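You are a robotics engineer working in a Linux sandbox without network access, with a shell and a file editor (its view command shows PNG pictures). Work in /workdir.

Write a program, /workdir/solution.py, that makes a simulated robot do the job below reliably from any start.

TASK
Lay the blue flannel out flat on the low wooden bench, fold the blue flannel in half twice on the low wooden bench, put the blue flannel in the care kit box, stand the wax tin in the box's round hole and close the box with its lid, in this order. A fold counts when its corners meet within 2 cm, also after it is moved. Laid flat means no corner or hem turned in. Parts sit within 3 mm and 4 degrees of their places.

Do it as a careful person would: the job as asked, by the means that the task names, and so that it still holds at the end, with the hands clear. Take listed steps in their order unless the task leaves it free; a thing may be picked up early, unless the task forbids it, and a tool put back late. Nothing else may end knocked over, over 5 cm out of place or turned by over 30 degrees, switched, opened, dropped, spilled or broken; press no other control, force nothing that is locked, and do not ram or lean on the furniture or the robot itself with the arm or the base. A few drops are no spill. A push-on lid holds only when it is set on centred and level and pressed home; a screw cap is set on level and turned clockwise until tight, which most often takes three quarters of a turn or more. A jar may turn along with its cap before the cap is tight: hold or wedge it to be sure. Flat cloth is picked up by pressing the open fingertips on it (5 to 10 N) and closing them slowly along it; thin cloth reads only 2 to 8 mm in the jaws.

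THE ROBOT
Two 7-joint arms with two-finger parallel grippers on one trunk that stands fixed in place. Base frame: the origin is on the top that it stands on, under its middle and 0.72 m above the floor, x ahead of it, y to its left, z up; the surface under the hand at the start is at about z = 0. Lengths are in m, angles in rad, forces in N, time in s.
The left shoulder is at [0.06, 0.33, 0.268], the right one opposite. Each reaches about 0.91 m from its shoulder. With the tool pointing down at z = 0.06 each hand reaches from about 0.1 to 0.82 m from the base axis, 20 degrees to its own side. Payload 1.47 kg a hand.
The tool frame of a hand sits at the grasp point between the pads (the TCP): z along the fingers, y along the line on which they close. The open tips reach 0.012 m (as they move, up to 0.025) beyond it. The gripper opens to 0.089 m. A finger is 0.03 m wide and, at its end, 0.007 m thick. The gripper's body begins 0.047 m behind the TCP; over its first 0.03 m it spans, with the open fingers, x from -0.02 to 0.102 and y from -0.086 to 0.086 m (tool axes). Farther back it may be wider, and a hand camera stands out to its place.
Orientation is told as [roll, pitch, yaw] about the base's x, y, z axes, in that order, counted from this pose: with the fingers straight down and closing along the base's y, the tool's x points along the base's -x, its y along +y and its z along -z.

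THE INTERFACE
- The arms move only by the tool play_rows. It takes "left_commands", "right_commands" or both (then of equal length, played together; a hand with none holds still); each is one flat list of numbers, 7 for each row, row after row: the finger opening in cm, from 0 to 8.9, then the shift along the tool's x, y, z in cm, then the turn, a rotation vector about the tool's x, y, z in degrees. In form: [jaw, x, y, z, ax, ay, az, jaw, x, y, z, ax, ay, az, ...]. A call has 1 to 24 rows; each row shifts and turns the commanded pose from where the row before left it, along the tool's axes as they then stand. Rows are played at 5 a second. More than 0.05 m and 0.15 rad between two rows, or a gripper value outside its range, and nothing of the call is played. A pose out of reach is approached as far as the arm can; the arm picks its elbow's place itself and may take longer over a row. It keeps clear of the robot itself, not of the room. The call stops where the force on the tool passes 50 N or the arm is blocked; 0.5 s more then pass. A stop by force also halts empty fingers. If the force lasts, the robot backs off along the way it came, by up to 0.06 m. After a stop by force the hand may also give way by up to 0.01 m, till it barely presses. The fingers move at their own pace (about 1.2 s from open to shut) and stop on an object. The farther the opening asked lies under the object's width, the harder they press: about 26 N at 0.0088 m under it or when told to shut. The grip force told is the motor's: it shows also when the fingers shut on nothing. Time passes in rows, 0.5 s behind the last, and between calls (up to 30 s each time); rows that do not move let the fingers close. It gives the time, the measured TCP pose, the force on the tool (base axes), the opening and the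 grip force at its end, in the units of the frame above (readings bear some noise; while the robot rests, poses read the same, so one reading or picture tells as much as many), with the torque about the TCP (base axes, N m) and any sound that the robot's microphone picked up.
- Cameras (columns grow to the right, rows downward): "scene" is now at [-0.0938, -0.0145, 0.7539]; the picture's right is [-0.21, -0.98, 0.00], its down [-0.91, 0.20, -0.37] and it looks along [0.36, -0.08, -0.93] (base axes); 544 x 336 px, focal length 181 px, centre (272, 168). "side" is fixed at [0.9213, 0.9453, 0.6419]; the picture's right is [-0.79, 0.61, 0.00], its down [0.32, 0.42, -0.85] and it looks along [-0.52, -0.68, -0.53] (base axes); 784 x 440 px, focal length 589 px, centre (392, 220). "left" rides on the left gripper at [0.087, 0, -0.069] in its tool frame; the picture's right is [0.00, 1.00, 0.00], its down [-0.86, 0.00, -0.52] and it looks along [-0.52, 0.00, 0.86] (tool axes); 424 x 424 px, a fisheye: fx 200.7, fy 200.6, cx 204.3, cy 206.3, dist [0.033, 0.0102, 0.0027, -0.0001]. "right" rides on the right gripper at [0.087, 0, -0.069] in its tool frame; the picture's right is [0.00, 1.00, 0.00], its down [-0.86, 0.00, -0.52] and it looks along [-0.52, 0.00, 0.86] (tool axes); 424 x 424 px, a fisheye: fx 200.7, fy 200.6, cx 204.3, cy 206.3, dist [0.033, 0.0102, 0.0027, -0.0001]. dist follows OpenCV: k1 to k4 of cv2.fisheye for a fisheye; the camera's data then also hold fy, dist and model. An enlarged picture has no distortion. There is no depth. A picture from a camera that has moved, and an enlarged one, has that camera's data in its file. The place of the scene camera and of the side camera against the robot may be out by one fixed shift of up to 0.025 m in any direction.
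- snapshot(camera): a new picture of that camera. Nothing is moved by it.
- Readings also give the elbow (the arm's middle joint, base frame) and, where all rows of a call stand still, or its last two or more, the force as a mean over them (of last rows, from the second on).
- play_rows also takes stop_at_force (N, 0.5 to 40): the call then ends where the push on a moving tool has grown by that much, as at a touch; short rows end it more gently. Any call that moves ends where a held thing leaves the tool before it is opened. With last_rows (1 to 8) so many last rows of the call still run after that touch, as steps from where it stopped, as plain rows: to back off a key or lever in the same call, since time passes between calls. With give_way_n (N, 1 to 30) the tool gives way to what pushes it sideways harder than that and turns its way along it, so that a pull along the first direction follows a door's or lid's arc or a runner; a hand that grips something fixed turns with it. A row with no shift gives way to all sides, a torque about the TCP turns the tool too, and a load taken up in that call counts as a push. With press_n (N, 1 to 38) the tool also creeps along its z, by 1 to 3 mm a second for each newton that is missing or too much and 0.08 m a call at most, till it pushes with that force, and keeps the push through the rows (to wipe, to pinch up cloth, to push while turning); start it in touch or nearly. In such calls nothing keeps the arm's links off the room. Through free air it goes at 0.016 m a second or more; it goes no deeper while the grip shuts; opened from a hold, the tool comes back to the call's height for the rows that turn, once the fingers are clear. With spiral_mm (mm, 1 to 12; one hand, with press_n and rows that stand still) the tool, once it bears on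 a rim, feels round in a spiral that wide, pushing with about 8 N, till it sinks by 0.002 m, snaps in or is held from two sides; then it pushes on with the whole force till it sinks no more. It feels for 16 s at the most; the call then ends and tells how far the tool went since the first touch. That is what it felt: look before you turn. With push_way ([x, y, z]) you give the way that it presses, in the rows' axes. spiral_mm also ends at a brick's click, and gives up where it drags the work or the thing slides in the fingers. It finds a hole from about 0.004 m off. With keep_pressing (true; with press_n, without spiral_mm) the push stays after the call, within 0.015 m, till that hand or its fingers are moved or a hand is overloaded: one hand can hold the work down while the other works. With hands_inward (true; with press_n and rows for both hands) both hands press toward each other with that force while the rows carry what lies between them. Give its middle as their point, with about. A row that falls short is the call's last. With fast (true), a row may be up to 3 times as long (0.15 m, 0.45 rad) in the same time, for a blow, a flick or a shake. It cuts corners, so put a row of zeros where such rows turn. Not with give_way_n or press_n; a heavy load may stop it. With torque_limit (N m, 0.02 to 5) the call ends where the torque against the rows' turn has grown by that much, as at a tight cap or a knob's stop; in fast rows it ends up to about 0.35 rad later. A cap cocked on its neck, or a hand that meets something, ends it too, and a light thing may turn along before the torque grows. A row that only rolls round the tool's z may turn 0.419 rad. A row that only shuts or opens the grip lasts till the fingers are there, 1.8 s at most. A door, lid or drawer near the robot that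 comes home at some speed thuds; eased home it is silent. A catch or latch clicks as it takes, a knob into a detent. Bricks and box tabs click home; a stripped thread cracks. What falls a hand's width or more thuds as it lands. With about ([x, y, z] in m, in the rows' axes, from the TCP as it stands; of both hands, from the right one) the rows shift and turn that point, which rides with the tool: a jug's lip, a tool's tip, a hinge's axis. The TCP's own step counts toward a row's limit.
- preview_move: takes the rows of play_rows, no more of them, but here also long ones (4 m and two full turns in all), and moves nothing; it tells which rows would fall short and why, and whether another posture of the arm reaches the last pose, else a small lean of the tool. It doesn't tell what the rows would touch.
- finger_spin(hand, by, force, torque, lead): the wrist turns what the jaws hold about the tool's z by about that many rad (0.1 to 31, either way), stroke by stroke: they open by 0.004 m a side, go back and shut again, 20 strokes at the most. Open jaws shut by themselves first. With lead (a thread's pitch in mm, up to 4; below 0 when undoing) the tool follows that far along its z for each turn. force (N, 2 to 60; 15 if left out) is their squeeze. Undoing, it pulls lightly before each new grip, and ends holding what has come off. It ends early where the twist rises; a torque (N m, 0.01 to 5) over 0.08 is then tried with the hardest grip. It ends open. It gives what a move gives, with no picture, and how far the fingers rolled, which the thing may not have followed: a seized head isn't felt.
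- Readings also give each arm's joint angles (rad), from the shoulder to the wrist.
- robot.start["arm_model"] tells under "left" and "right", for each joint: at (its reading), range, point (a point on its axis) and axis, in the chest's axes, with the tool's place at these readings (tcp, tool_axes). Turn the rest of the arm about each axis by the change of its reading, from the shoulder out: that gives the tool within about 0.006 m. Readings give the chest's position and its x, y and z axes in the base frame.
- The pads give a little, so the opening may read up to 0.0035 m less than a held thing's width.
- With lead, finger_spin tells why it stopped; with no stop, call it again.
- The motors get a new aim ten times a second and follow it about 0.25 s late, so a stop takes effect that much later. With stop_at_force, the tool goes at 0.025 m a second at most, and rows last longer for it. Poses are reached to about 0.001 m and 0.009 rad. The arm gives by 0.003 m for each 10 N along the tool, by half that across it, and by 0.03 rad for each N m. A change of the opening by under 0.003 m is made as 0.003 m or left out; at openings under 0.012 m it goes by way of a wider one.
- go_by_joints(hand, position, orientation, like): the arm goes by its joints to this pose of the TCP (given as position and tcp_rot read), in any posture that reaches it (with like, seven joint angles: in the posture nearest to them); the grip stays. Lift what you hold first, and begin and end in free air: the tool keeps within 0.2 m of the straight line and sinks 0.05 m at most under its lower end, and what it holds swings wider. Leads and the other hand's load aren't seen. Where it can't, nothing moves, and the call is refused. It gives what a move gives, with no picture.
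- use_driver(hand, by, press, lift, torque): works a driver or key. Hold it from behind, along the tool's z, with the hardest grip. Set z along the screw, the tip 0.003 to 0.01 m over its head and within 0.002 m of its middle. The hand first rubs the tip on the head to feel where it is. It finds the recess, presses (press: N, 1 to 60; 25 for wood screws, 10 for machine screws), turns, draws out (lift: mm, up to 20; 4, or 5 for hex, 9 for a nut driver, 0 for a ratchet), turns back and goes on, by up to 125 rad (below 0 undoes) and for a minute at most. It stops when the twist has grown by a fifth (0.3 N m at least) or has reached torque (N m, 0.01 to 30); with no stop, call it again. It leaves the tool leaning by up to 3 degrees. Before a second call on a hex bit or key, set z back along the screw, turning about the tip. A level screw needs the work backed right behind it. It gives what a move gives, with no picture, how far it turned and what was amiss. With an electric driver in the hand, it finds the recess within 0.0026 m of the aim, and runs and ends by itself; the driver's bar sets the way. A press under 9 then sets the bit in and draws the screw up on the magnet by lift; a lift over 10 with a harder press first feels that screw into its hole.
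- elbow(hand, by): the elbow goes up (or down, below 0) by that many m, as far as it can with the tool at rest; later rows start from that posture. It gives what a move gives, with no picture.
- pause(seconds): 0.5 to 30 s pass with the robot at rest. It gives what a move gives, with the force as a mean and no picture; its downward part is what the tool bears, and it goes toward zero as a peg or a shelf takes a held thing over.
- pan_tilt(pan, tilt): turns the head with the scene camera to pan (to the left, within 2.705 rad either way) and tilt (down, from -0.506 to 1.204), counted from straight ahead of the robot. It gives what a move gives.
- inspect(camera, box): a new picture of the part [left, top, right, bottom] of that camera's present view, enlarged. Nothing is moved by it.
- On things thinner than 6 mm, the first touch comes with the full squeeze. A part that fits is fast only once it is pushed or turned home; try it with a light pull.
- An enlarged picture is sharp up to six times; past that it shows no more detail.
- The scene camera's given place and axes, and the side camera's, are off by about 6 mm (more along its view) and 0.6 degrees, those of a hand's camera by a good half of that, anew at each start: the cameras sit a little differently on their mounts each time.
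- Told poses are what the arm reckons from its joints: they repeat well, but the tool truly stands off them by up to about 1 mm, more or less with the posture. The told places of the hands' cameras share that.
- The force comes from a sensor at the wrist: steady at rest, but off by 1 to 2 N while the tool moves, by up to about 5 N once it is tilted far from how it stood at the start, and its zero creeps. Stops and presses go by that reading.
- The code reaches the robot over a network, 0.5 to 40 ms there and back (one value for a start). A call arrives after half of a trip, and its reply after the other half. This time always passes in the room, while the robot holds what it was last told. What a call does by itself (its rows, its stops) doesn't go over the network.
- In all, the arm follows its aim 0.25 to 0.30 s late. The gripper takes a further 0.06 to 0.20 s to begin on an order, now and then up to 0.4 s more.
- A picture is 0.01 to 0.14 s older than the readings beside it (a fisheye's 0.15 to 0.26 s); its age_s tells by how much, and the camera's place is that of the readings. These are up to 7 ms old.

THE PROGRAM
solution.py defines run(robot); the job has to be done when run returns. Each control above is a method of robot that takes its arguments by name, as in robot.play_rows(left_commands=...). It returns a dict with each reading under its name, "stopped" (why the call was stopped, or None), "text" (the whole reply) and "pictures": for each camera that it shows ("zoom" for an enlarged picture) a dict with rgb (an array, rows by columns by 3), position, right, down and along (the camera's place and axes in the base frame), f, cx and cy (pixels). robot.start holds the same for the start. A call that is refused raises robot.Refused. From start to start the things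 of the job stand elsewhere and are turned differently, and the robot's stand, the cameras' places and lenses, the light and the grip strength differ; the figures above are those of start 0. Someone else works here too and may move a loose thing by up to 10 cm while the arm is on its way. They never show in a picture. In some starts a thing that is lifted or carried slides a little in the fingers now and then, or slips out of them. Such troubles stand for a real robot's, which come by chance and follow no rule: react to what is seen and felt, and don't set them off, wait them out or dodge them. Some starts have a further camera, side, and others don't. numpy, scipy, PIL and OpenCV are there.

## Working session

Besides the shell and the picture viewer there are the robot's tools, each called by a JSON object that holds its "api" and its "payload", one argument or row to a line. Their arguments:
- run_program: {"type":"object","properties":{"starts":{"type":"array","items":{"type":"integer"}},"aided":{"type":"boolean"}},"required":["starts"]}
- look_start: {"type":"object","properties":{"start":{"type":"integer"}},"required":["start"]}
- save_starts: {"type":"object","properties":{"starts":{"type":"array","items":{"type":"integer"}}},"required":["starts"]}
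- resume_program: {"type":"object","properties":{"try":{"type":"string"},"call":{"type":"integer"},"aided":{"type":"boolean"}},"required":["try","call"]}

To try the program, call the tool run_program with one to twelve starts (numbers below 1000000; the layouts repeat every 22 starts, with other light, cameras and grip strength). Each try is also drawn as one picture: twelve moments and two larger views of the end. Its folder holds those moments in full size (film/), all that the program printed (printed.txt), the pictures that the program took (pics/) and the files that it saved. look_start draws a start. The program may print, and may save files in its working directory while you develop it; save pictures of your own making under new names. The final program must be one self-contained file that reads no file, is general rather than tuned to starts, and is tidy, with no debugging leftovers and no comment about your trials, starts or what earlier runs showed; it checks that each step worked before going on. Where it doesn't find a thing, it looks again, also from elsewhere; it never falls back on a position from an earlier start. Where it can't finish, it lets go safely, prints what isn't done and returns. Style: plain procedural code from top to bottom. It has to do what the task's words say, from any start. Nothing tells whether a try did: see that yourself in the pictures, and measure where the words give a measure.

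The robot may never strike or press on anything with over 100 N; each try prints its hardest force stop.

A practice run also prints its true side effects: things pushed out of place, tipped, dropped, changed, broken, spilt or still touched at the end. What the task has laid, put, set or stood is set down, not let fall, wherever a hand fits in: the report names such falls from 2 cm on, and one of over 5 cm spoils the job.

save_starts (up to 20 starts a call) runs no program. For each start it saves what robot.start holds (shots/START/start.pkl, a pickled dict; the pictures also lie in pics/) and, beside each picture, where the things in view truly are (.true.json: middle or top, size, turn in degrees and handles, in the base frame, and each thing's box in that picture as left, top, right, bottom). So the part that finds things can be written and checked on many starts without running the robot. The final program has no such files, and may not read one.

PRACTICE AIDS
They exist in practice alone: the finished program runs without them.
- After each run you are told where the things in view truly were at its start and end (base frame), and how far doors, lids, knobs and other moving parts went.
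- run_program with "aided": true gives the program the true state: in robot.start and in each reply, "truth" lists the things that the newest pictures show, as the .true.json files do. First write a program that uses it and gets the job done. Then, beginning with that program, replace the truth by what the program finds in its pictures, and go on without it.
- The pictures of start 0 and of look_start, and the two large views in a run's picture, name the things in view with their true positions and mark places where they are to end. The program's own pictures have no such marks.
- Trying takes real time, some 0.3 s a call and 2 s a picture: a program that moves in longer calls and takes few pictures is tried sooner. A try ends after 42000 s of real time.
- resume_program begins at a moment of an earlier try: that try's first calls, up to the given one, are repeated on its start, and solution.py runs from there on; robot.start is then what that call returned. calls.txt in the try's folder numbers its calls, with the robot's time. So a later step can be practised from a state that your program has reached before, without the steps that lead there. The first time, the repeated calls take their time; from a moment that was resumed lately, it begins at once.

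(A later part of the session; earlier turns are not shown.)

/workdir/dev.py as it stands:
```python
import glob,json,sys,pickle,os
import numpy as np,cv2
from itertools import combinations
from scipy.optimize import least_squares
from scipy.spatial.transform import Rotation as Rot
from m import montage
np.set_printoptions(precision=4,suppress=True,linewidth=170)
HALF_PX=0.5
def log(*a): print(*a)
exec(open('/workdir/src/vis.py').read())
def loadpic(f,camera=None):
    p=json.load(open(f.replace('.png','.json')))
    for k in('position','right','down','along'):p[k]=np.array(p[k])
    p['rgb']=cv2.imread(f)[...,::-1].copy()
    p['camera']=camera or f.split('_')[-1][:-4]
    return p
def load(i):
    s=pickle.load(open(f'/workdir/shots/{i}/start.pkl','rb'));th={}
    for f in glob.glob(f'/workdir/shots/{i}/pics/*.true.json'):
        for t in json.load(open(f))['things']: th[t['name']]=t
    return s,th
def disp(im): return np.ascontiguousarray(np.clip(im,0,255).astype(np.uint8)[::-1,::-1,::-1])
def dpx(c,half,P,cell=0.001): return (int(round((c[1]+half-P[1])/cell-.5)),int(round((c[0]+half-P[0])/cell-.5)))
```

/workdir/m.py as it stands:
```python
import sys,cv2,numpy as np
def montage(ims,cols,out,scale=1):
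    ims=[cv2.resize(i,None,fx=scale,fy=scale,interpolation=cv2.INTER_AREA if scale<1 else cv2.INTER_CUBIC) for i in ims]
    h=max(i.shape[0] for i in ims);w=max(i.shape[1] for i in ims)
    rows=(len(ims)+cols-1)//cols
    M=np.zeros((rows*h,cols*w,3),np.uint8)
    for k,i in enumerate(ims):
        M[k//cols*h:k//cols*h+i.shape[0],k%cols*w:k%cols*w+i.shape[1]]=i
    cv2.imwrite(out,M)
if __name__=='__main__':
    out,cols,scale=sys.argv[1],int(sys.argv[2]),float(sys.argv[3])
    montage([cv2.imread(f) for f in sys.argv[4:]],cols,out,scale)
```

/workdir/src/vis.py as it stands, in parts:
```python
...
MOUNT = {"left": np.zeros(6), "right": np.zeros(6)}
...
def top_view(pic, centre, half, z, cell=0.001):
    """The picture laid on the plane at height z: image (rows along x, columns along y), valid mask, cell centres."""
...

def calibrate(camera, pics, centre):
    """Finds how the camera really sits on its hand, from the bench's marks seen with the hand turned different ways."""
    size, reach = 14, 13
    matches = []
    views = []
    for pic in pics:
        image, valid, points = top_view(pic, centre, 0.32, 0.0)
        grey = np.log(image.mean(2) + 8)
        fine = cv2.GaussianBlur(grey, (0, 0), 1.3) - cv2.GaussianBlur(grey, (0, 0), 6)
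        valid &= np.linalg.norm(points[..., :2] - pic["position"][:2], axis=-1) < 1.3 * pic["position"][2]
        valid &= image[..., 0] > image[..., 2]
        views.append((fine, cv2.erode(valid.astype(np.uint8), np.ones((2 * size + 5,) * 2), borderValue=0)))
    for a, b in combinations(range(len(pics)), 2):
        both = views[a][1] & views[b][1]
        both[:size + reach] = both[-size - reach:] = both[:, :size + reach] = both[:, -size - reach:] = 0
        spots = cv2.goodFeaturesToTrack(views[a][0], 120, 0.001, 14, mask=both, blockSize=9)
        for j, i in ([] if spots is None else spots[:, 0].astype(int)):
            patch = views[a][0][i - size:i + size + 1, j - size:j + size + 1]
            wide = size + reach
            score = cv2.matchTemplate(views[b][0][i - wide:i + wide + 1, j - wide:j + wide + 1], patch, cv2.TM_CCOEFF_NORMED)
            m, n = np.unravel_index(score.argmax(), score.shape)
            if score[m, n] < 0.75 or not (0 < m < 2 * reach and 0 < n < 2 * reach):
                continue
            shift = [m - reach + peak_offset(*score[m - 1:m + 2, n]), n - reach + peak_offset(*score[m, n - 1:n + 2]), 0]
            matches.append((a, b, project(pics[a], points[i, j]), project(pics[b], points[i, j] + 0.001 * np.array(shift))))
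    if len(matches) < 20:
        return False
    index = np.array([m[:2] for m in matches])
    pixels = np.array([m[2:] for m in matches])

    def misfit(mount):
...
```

View /workdir/v/a.png

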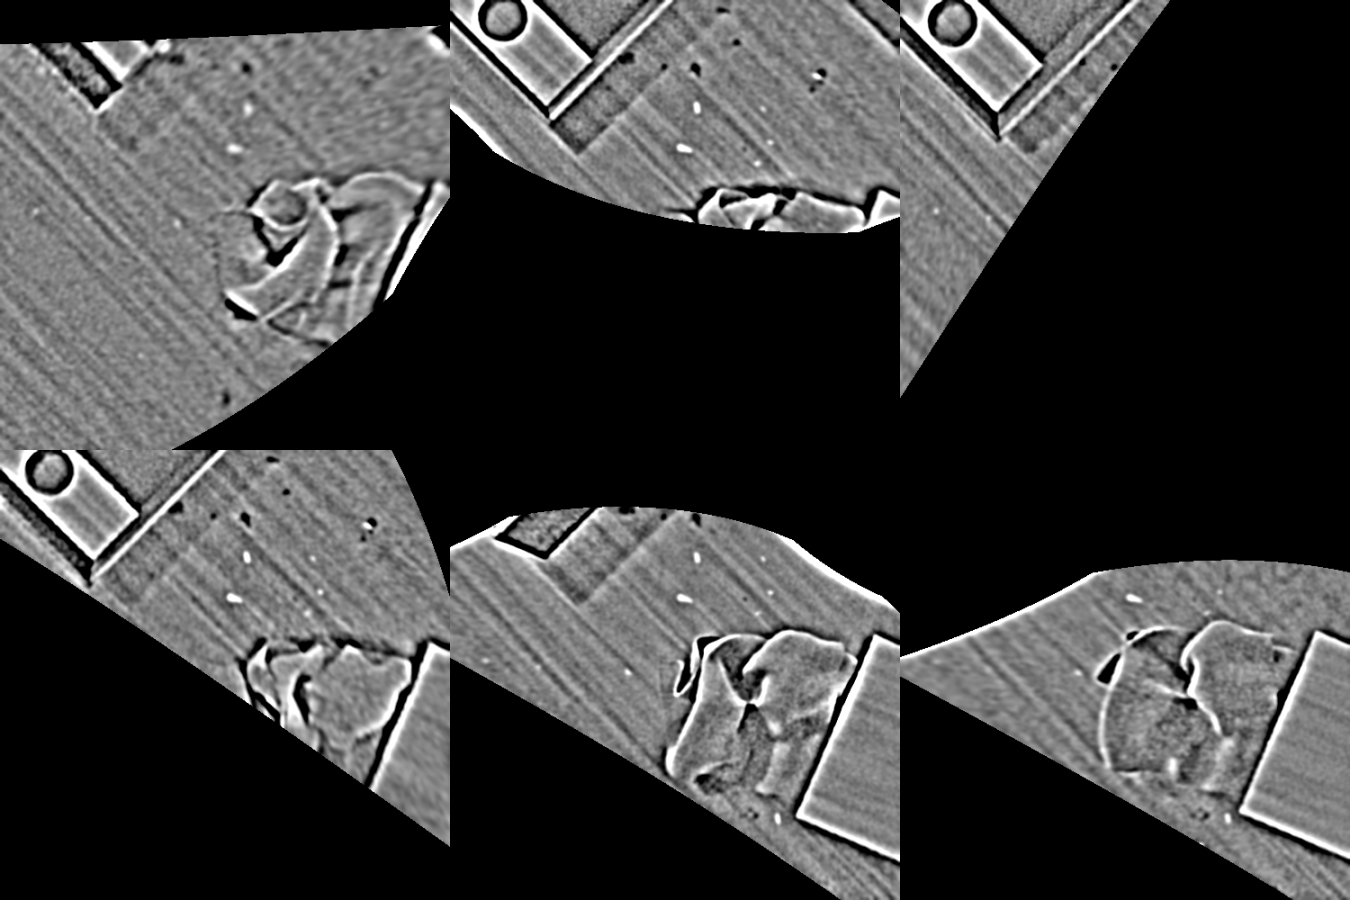

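```bash
cd /workdir; python3 - <<'E'
s=open('src/vis.py').read()
s=s.replace('''        valid &= image[..., 0] > image[..., 2]
''','''        valid &= (image[..., 0] > image[..., 2]) & ~long_edges(fine, valid)
''')
s=s.replace('''def calibrate(''','''def long_edges(fine, valid):
    """Where a band-passed view shows the outlines of things, as against the small marks of the bench."""
    strong = ((np.abs(fine) > 0.07) & valid).astype(np.uint8)
    _, labels, stats, _ = cv2.connectedComponentsWithStats(strong)
    long = np.maximum(stats[:, cv2.CC_STAT_WIDTH], stats[:, cv2.CC_STAT_HEIGHT]) > 35
    long[0] = False
    return long[labels]


def calibrate(''')
s=s.replace('''            if score[m, n] < 0.75 or not (0 < m < 2 * reach and 0 < n < 2 * reach):
''','''            rivals = score[np.hypot(*(np.indices(score.shape) - [[[m]], [[n]]])) > 4.5].max()
            if score[m, n] < max(0.7, rivals + 0.15) or not (0 < m < 2 * reach and 0 < n < 2 * reach):
''')
s=s.replace("size, reach = 14, 13","size, reach = 11, 15")
open('src/vis.py','w').write(s)
E
python3 - <<'E'
exec(open('/workdir/dev.py').read())
for s in (1,6,9,20):
    pics=[loadpic(f) for f in sorted(glob.glob(f'runs/004_start{s}/pics/*_left.png'))]
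    for HALF_PX in (0,0.5):
        MOUNT['left']=np.zeros(6)
        calibrate('left',pics,[0.42,0.1]);calibrate('left',pics,[0.42,0.1])
E
```

```text
calibration 106 42 0.5991049253731839 [-1.328  -2.3086  8.3026 -2.5523  4.8831 -1.2662]
calibration 98 43 0.6412835065803812 [-0.2803  0.5275  9.2846  7.0226  2.0307 -0.636 ]
calibration 97 38 0.6466618244092143 [-1.0769 -1.6703  8.6323  2.5193  1.7485 -1.4201]
calibration 102 42 0.6118119839763625 [-1.5778 -2.3996  8.4107 -0.0987  3.1201 -1.4197]
calibration 116 55 0.5897637157561524 [-0.6152 -0.4994 -3.3158 -0.8186  0.5374  3.7065]
calibration 119 53 0.6287753433376203 [-0.4533 -0.3975 -3.2806 -0.5047  0.2543  3.4955]
calibration 110 60 0.44890909549649693 [-0.9234 -0.5442 -3.0877  2.1735 -1.4224  3.906 ]
calibration 121 57 0.6064796754023505 [-0.8602 -0.7176 -3.186   1.5662 -1.3376  3.6088]
calibration 102 69 0.34537927693326087 [ 0.0387  1.5952  3.5334 -1.285   1.2456 -3.0958]
calibration 95 69 0.2607791419191041 [ 0.0844  1.6445  3.5176 -1.2241  1.1329 -3.0242]
calibration 103 70 0.34229989656200943 [-0.1383  1.4866  3.7825  1.1464 -1.016  -2.9591]
calibration 94 69 0.2750471259447308 [-0.1904  1.2732  3.7041  0.6165 -0.8846 -3.1721]
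calibration 112 53 0.6513267103133158 [-1.7662  2.0639  0.0844 -4.2859  2.6339  0.3337]
calibration 110 47 0.617502469776543 [-2.0094  2.3434  0.0265 -3.5777  2.8831  1.134 ]
calibration 117 55 0.5257976829262379 [-2.0825  1.9765  0.1353 -1.8029  0.7427  0.6833]
calibration 117 50 0.6055381140711025 [-2.1622  2.3395  0.1556 -0.7401  0.5848  1.4617]
```

```bash
cd /workdir; cat > src/clothvis.py <<'E'

# ---------------------------------------------------------------- seeing the flannel

def blueness(image):
    return (image[..., 2] - image[..., 0]) / (image.sum(-1) + 10)


def cloth_mask(image, valid):
    """The flannel in a top view: the largest patch that is plainly blue, out to its soft edge."""
    image = cv2.GaussianBlur(image, (0, 0), 0.8)
    blue = blueness(image)
    bluer_than_green = (image[..., 2] - image[..., 1]) / (image.sum(-1) + 10)
    core = (valid & (blue > 0.12) & (bluer_than_green > 0.02)).astype(np.uint8)
    core = cv2.morphologyEx(core, cv2.MORPH_OPEN, np.ones((3, 3)))
    count, labels, stats, _ = cv2.connectedComponentsWithStats(cv2.dilate(core, np.ones((5, 5))))
    if count < 2:
        return np.zeros(valid.shape, np.uint8)
    near = cv2.dilate((labels == 1 + stats[1:, cv2.CC_STAT_AREA].argmax()).astype(np.uint8), np.ones((7, 7)))
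    mask = (valid & (near > 0) & (blue > 0.04)).astype(np.uint8)
    outlines = cv2.findContours(mask, cv2.RETR_EXTERNAL, cv2.CHAIN_APPROX_NONE)[0]
    return cv2.drawContours(np.zeros_like(mask), [max(outlines, key=cv2.contourArea)], -1, 1, cv2.FILLED)


def outline_of(mask, points):
    """The outline of a mask in the base frame, counter-clockwise, a point every millimetre."""
    cells = max(cv2.findContours(mask, cv2.RETR_EXTERNAL, cv2.CHAIN_APPROX_NONE)[0], key=len)[:, 0]
    line = gaussian_filter1d(points[cells[:, 1], cells[:, 0], :2], 1.0, axis=0, mode="wrap")
    if cross(line, np.roll(line, -1, 0)).sum() < 0:
        line = line[::-1]
    line = np.vstack([line, line[:1]])
    run = np.r_[0, np.cumsum(np.linalg.norm(np.diff(line, axis=0), axis=1))]
    at = np.arange(0, run[-1], 0.001)
    return np.stack([np.interp(at, run, line[:, 0]), np.interp(at, run, line[:, 1])], 1)


def cross(a, b):
    return a[..., 0] * b[..., 1] - a[..., 1] * b[..., 0]


def unit(v):
    return np.asarray(v, float) / (np.linalg.norm(v) + 1e-12)


def fit_line(points):
    """Middle, direction (from the first point to the last) and scatter of a run of points."""
    middle = points.mean(0)
    _, spread, axes = np.linalg.svd(points - middle, full_matrices=False)
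    return middle, axes[0] * np.sign(axes[0] @ (points[-1] - points[0])), spread[1] / np.sqrt(len(points))


def meet(p, d, q, e):
    return p + d * cross(q - p, e) / (cross(d, e) + 1e-12)


def cloth_view(pic, centre, half=0.3, z=0.002):
    """What one picture shows of the flannel, or None."""
    image, valid, points = top_view(pic, centre, half, z)
    mask = cloth_mask(image, valid)
    if mask.sum() < 3000:
        return None
    rim = cv2.erode(valid.astype(np.uint8), np.ones((7, 7)), borderValue=0) == 0
    return {"pic": pic, "z": z, "image": image, "mask": mask, "points": points, "rim": rim, "outline": outline_of(mask, points),
            "whole": not (mask.astype(bool) & rim).any(), "area": mask.sum() * 1e-6, "centre": points[mask > 0][:, :2].mean(0)}


def sample(view, grid, xy):
    cells = np.round((np.asarray(xy) - view["points"][0, 0, :2]) / 0.001).astype(int).clip(0, len(grid) - 1)
    return grid[cells[..., 0], cells[..., 1]]


def tips_of(view):
    """The pointed places of the outline, with what tells a true corner from the end of a fold."""
    line = view["outline"]
    count = len(line)
    back, ahead = line - np.roll(line, 9, 0), np.roll(line, -9, 0) - line
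    turn = np.arctan2(cross(back, ahead), (back * ahead).sum(1))
    shade = cv2.GaussianBlur(np.log(view["image"][..., 2] + 8), (0, 0), 1.5)
    slope = np.hypot(*np.gradient(shade))
    depth = cv2.distanceTransform(view["mask"], cv2.DIST_L2, 3)
    tips = []
    for k in np.flatnonzero((turn > 0.65) & (turn == maximum_filter1d(turn, 17, mode="wrap"))):
        if sample(view, view["rim"], line[k]):
            continue
        sides = []
        for way in (1, -1):
            middle, direction, scatter = fit_line(line[(k + way * np.arange(3, 17)) % count])
            straight = 16
            for length in range(20, 64, 4):
                longer = fit_line(line[(k + way * np.arange(3, length + 1)) % count])
                if longer[2] > 0.0006:
                    break
                straight = length
                if length <= 32:
                    middle, direction, scatter = longer
            sides.append((middle, direction, straight))
        (p, d, run_d), (q, e, run_e) = sides
        point = meet(p, d, q, e)
        blunt = np.linalg.norm(point - line[k])
        if blunt > 0.008:
            point = line[k]
        inside = (np.linalg.norm(view["points"][..., :2] - point, axis=-1) < 0.035) & (depth > 4)
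        tips.append({"point": point, "inward": unit(d + e), "angle": np.degrees(np.arccos(np.clip(d @ e, -1, 1))), "blunt": blunt,
                     "straight": sorted([run_d, run_e]), "creased": np.percentile(slope[inside], 90) if inside.sum() > 20 else 0.1,
                     "along": k})
    return tips
E
sed -i 's/^exec(open(.\/workdir\/src\/vis.py.).read())/from scipy.ndimage import gaussian_filter1d, maximum_filter1d\nexec(open("\/workdir\/src\/vis.py").read());exec(open("\/workdir\/src\/clothvis.py").read())/' dev.py
python3 - <<'E'
exec(open('/workdir/dev.py').read())
ims=[]
for i in range(24):
    s,th=load(i); p=s['pictures']['right']; t=th['blue flannel'];c=t['centre']
    v=cloth_view(p,c,0.14); im=disp(v['image'])
    for q in v['outline'][::3]: x,y=dpx(c,.14,q); im[min(y,279),min(x,279)]=(0,255,0)
    oc=np.array(t['own_corners'])
    for tip in tips_of(v):
        d=np.linalg.norm(oc[:,:2]-tip['point'],axis=1); k=d.argmin()
        cv2.circle(im,dpx(c,.14,tip['point']),3,(0,0,255) if d[k]>.014 else (0,255,255))
        if d[k]<.014 or (60<tip['angle']<115 and tip['blunt']<0.0035):print(i,'T%d'%k if d[k]<.014 else 'f ','%3.0f'%tip['angle'],'%.1f'%(tip['blunt']*1e3),tip['straight'],'%.3f'%tip['creased'],end=' | ')
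    print()
    ims.append(im)
montage(ims,6,'v/a.png',0.9)
E
```

```text
0 T3  99 1.9 [36, 44] 0.020 | 0 f  112 1.9 [20, 48] 0.022 | 0 T2  70 2.9 [24, 60] 0.086 | 0 f  114 3.5 [16, 60] 0.035 | 0 f   85 2.7 [16, 20] 0.029 | 0 f   66 2.2 [36, 40] 0.024 | 
1 T3  97 1.6 [32, 60] 0.047 | 1 T0  61 5.0 [16, 32] 0.084 | 1 f  102 2.5 [24, 52] 0.022 | 1 T2  89 1.5 [52, 52] 0.024 | 1 f  109 0.8 [16, 60] 0.047 | 
2 T0  61 3.6 [16, 56] 0.036 | 2 f   96 1.5 [24, 32] 0.054 | 2 T2  68 0.6 [16, 60] 0.051 | 2 f   84 3.0 [16, 40] 0.048 | 
3 T3 102 1.8 [20, 60] 0.065 | 3 T0 139 1.5 [16, 28] 0.028 | 3 f  106 3.3 [20, 24] 0.039 | 3 T2  77 3.2 [28, 60] 0.020 | 3 f  105 2.4 [24, 32] 0.039 | 3 f   89 2.5 [16, 32] 0.040 | 
4 T3  90 2.1 [56, 60] 0.015 | 4 T0 107 1.4 [24, 24] 0.022 | 4 T1 114 1.3 [20, 44] 0.025 | 4 T2  85 2.7 [40, 60] 0.015 | 4 f   90 3.1 [16, 24] 0.024 | 4 f  110 2.6 [16, 16] 0.028 | 
5 f   75 3.4 [16, 28] 0.063 | 5 T2  85 2.0 [48, 60] 0.026 | 5 f  100 2.1 [16, 28] 0.043 | 
6 f  107 1.5 [60, 60] 0.028 | 6 f   97 0.3 [16, 60] 0.021 | 6 f   96 2.0 [20, 28] 0.027 | 6 f  112 2.2 [28, 40] 0.082 | 6 T2  81 2.7 [28, 60] 0.020 | 6 f  111 0.8 [16, 40] 0.031 | 
7 f  111 1.9 [16, 44] 0.097 | 7 f   99 1.6 [32, 40] 0.041 | 7 f   92 2.4 [20, 24] 0.031 | 7 f  104 2.7 [16, 28] 0.124 | 7 T2  82 2.6 [24, 60] 0.024 | 
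8 f  100 1.2 [16, 16] 0.078 | 8 f   95 2.4 [20, 28] 0.054 | 8 f  104 1.6 [20, 28] 0.119 | 8 T2  85 2.3 [24, 60] 0.019 | 8 f   96 2.5 [16, 56] 0.076 | 8 f   86 2.3 [36, 60] 0.069 | 
9 T3  91 3.1 [60, 60] 0.014 | 9 f   93 2.6 [16, 52] 0.023 | 9 f  102 2.3 [20, 56] 0.018 | 9 f  112 1.4 [24, 40] 0.085 | 
10 T3  97 1.7 [48, 60] 0.014 | 10 T0  88 0.7 [16, 40] 0.025 | 10 f  101 2.3 [20, 44] 0.017 | 10 f   89 2.7 [16, 20] 0.140 | 10 T2  58 2.3 [20, 60] 0.076 | 
11 T3  88 2.4 [60, 60] 0.016 | 11 f   97 2.1 [16, 60] 0.026 | 11 f  103 2.2 [20, 52] 0.022 | 11 T2  82 2.6 [32, 60] 0.016 | 
12 T3  91 1.1 [60, 60] 0.024 | 12 T0  59 1.8 [28, 36] 0.038 | 12 T2  70 2.4 [28, 60] 0.017 | 
13 T3  97 1.6 [40, 60] 0.028 | 13 T0  72 0.9 [24, 40] 0.083 | 13 f  104 2.8 [16, 48] 0.058 | 13 f  104 1.3 [16, 60] 0.037 | 13 T2  82 1.8 [20, 60] 0.036 | 13 f   94 2.6 [16, 36] 0.027 | 
14 T3  94 2.7 [60, 60] 0.023 | 14 T0  53 4.3 [16, 40] 0.036 | 14 T2  89 2.0 [52, 60] 0.018 | 
15 T3  98 1.6 [56, 60] 0.029 | 15 T0 171 14.4 [16, 24] 0.026 | 15 f   66 3.2 [16, 32] 0.059 | 15 f  114 0.4 [16, 56] 0.029 | 15 T2  79 1.1 [16, 60] 0.053 | 15 f  106 2.9 [20, 60] 0.038 | 
16 f   92 2.1 [28, 52] 0.056 | 16 T0  49 3.5 [24, 28] 0.109 | 16 f  111 2.7 [20, 28] 0.070 | 16 f   86 3.2 [24, 24] 0.027 | 16 T2  85 2.6 [20, 40] 0.049 | 16 f  105 2.1 [16, 24] 0.043 | 
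17 T3  94 1.3 [16, 60] 0.057 | 17 T0 129 1.8 [16, 60] 0.029 | 17 f  109 2.9 [28, 52] 0.022 | 17 T2  80 2.4 [20, 60] 0.063 | 
18 T3  95 2.0 [40, 60] 0.041 | 18 f  113 2.2 [16, 20] 0.049 | 18 T2  86 3.0 [28, 60] 0.031 | 
19 f  109 1.9 [20, 52] 0.083 | 19 T2  87 2.8 [60, 60] 0.018 | 19 f   96 1.3 [16, 28] 0.066 | 19 T0  63 3.8 [16, 44] 0.013 | 
20 T3  89 2.3 [20, 56] 0.038 | 20 f  107 2.8 [32, 36] 0.055 | 20 T2  82 2.3 [24, 60] 0.020 | 
21 T3  90 2.5 [52, 56] 0.011 | 21 f  107 2.6 [16, 32] 0.019 | 21 f   91 2.2 [20, 52] 0.029 | 21 T2  87 1.9 [44, 48] 0.023 | 21 f   93 2.6 [16, 20] 0.035 | 
22 T3  98 1.6 [36, 44] 0.018 | 22 f  107 2.7 [24, 24] 0.027 | 22 f  110 2.3 [16, 16] 0.071 | 22 T2  74 3.1 [24, 60] 0.024 | 22 f   97 2.8 [16, 16] 0.048 | 22 f   65 1.9 [24, 36] 0.028 | 
23 T3  99 1.9 [32, 60] 0.020 | 23 T0  42 9.7 [16, 32] 0.069 | 23 f   99 2.2 [24, 24] 0.017 | 23 f  101 2.4 [16, 16] 0.069 | 23 f   87 1.8 [16, 44] 0.034 | 23 T2  88 2.4 [44, 52] 0.019 | 23 f  113 2.1 [16, 60] 0.019 | 
```

View /workdir/v/a.png

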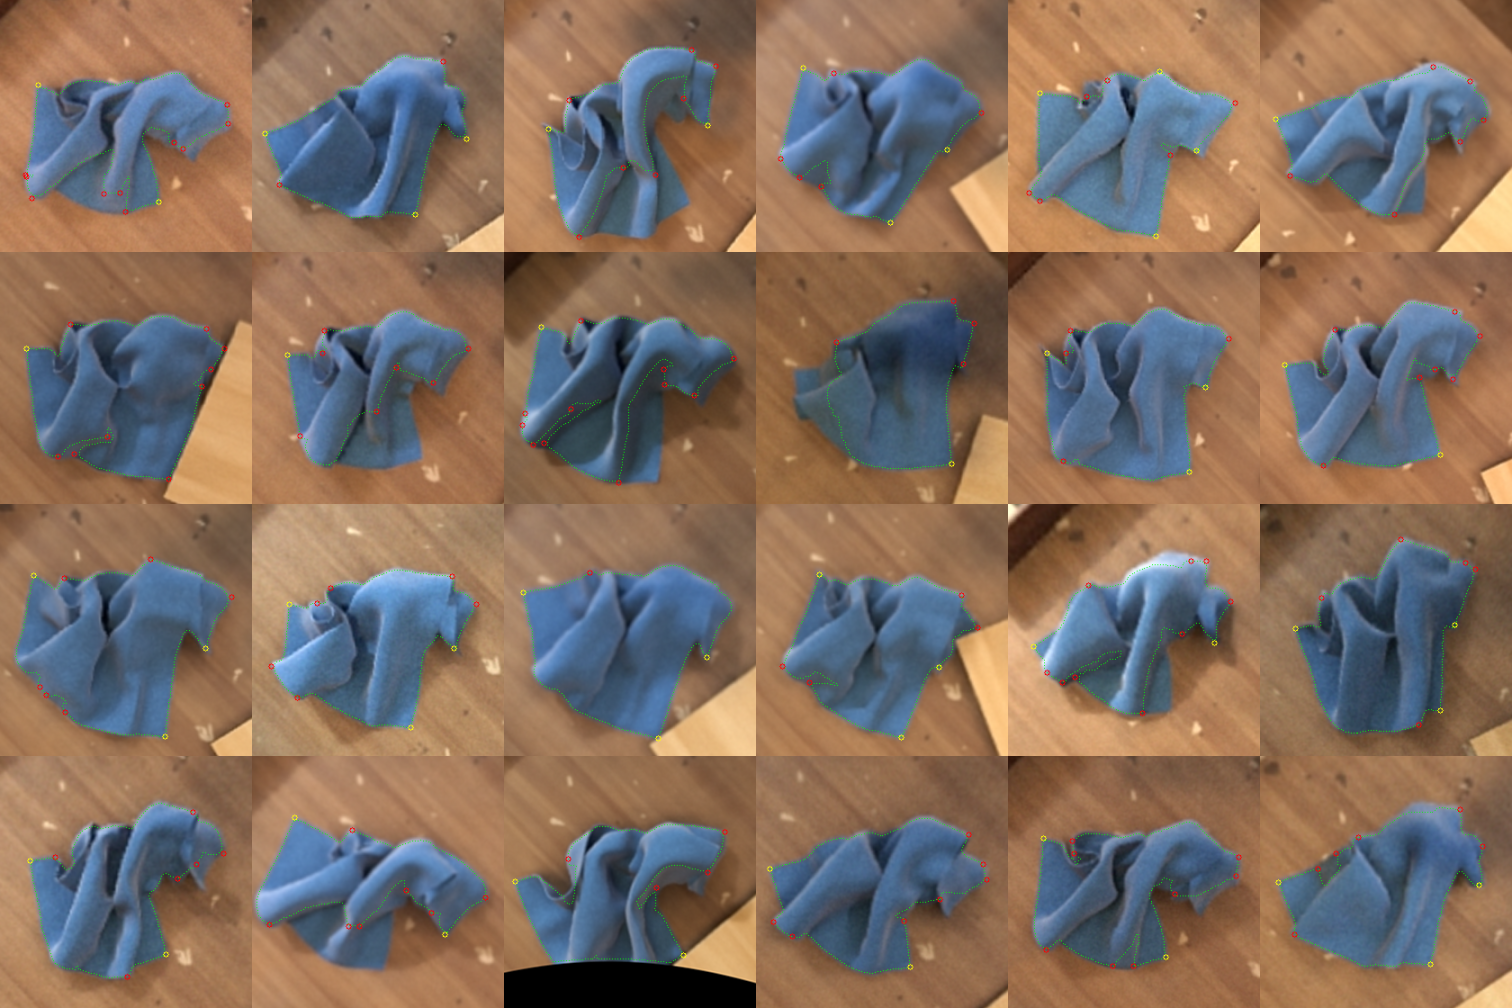

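```bash
cd /workdir; python3 - <<'E'
exec(open('/workdir/dev.py').read())
ims=[]
H=np.zeros((300,300),np.float32);ims=[]
def add(im,valid):
    im=cv2.GaussianBlur(im,(0,0),.8)+3
    a=np.log(im[...,1]/im[...,0]);b=np.log(im[...,2]/im[...,1])
    h=np.histogram2d(a[valid],b[valid],bins=300,range=[[-.9,.9],[-.9,.9]])[0]
    return np.log1p(h)
for i in (0,2,7,8,9,13,16,19):
    s,th=load(i); p=s['pictures']['right']; t=th['blue flannel'];c=t['centre']
    im,v,_=top_view(p,c,.2,0); ims.append(add(im,v))
for s in (1,6,9,20):
    ims.append(sum(add(*top_view(loadpic(f),[.55,.15],.3,0)[:2]) for f in sorted(glob.glob(f'runs/004_start{s}/pics/*_left.png'))[1:5])/2)
out=[]
for h in ims:
    o=cv2.applyColorMap(np.clip(h*45,0,255).astype(np.uint8),cv2.COLORMAP_INFERNO); o[150]=128;o[:,150]=128; out.append(o)
montage(out,4,'v/a.png',0.9)
E
```

```text
(no output)
```

View /workdir/v/a.png

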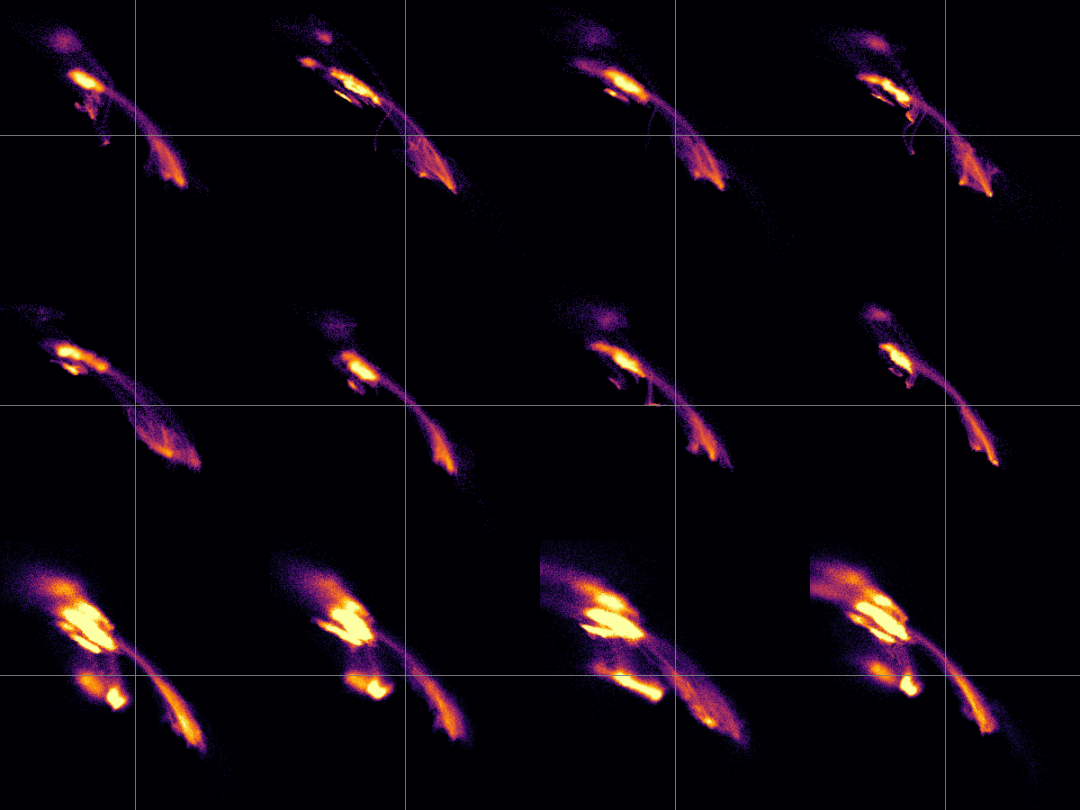

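```bash
cd /workdir; python3 - <<'E'
s=open('src/clothvis.py').read()
a=s.index('def blueness');b=s.index('def outline_of')
s=s[:a]+'''def tints(image):
    """Logarithms of green to red and of blue to green: colour, whatever the brightness."""
    image = cv2.GaussianBlur(image, (0, 0), 0.8) + 3
    return np.log(image[..., 1] / image[..., 0]), np.log(image[..., 2] / image[..., 1])


def cloth_mask(image, valid, least_blue=-0.13):
    """The flannel in a top view: the bluish patch that holds the most plain blue."""
    green, blue = tints(image)
    core = valid & (blue > 0.03) & (green + blue > 0.15) & (image[..., 2] > 25)
    loose = (valid & (blue > least_blue) & (green + blue > -0.12)).astype(np.uint8)
    count, labels = cv2.connectedComponents(cv2.morphologyEx(loose, cv2.MORPH_OPEN, np.ones((2, 2))) & loose, connectivity=4)
    votes = np.bincount(labels[core], minlength=count)
    votes[0] = 0
    if votes.max() < 300:
        return np.zeros_like(loose)
    mask = cv2.dilate((labels == votes.argmax()).astype(np.uint8), np.ones((3, 3))) & loose
    outlines = cv2.findContours(mask, cv2.RETR_EXTERNAL, cv2.CHAIN_APPROX_NONE)[0]
    return cv2.drawContours(np.zeros_like(mask), [max(outlines, key=cv2.contourArea)], -1, 1, cv2.FILLED)


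'''+s[b:]
open('src/clothvis.py','w').write(s)
E
python3 - <<'E'
exec(open('/workdir/dev.py').read())
ims=[]
for i in range(24):
    s,th=load(i); p=s['pictures']['right']; t=th['blue flannel'];c=t['centre']
    v=cloth_view(p,c,0.14); im=disp(v['image'])
    for q in v['outline'][::3]: x,y=dpx(c,.14,q); im[min(y,279),min(x,279)]=(0,255,0)
    oc=np.array(t['own_corners'])
    for tip in tips_of(v):
        d=np.linalg.norm(oc[:,:2]-tip['point'],axis=1); k=d.argmin()
        cv2.circle(im,dpx(c,.14,tip['point']),3,(0,0,255) if d[k]>.014 else (0,255,255))
    ims.append(im)
montage(ims,6,'v/a.png',0.8)
E
```

```text
(no output)
```

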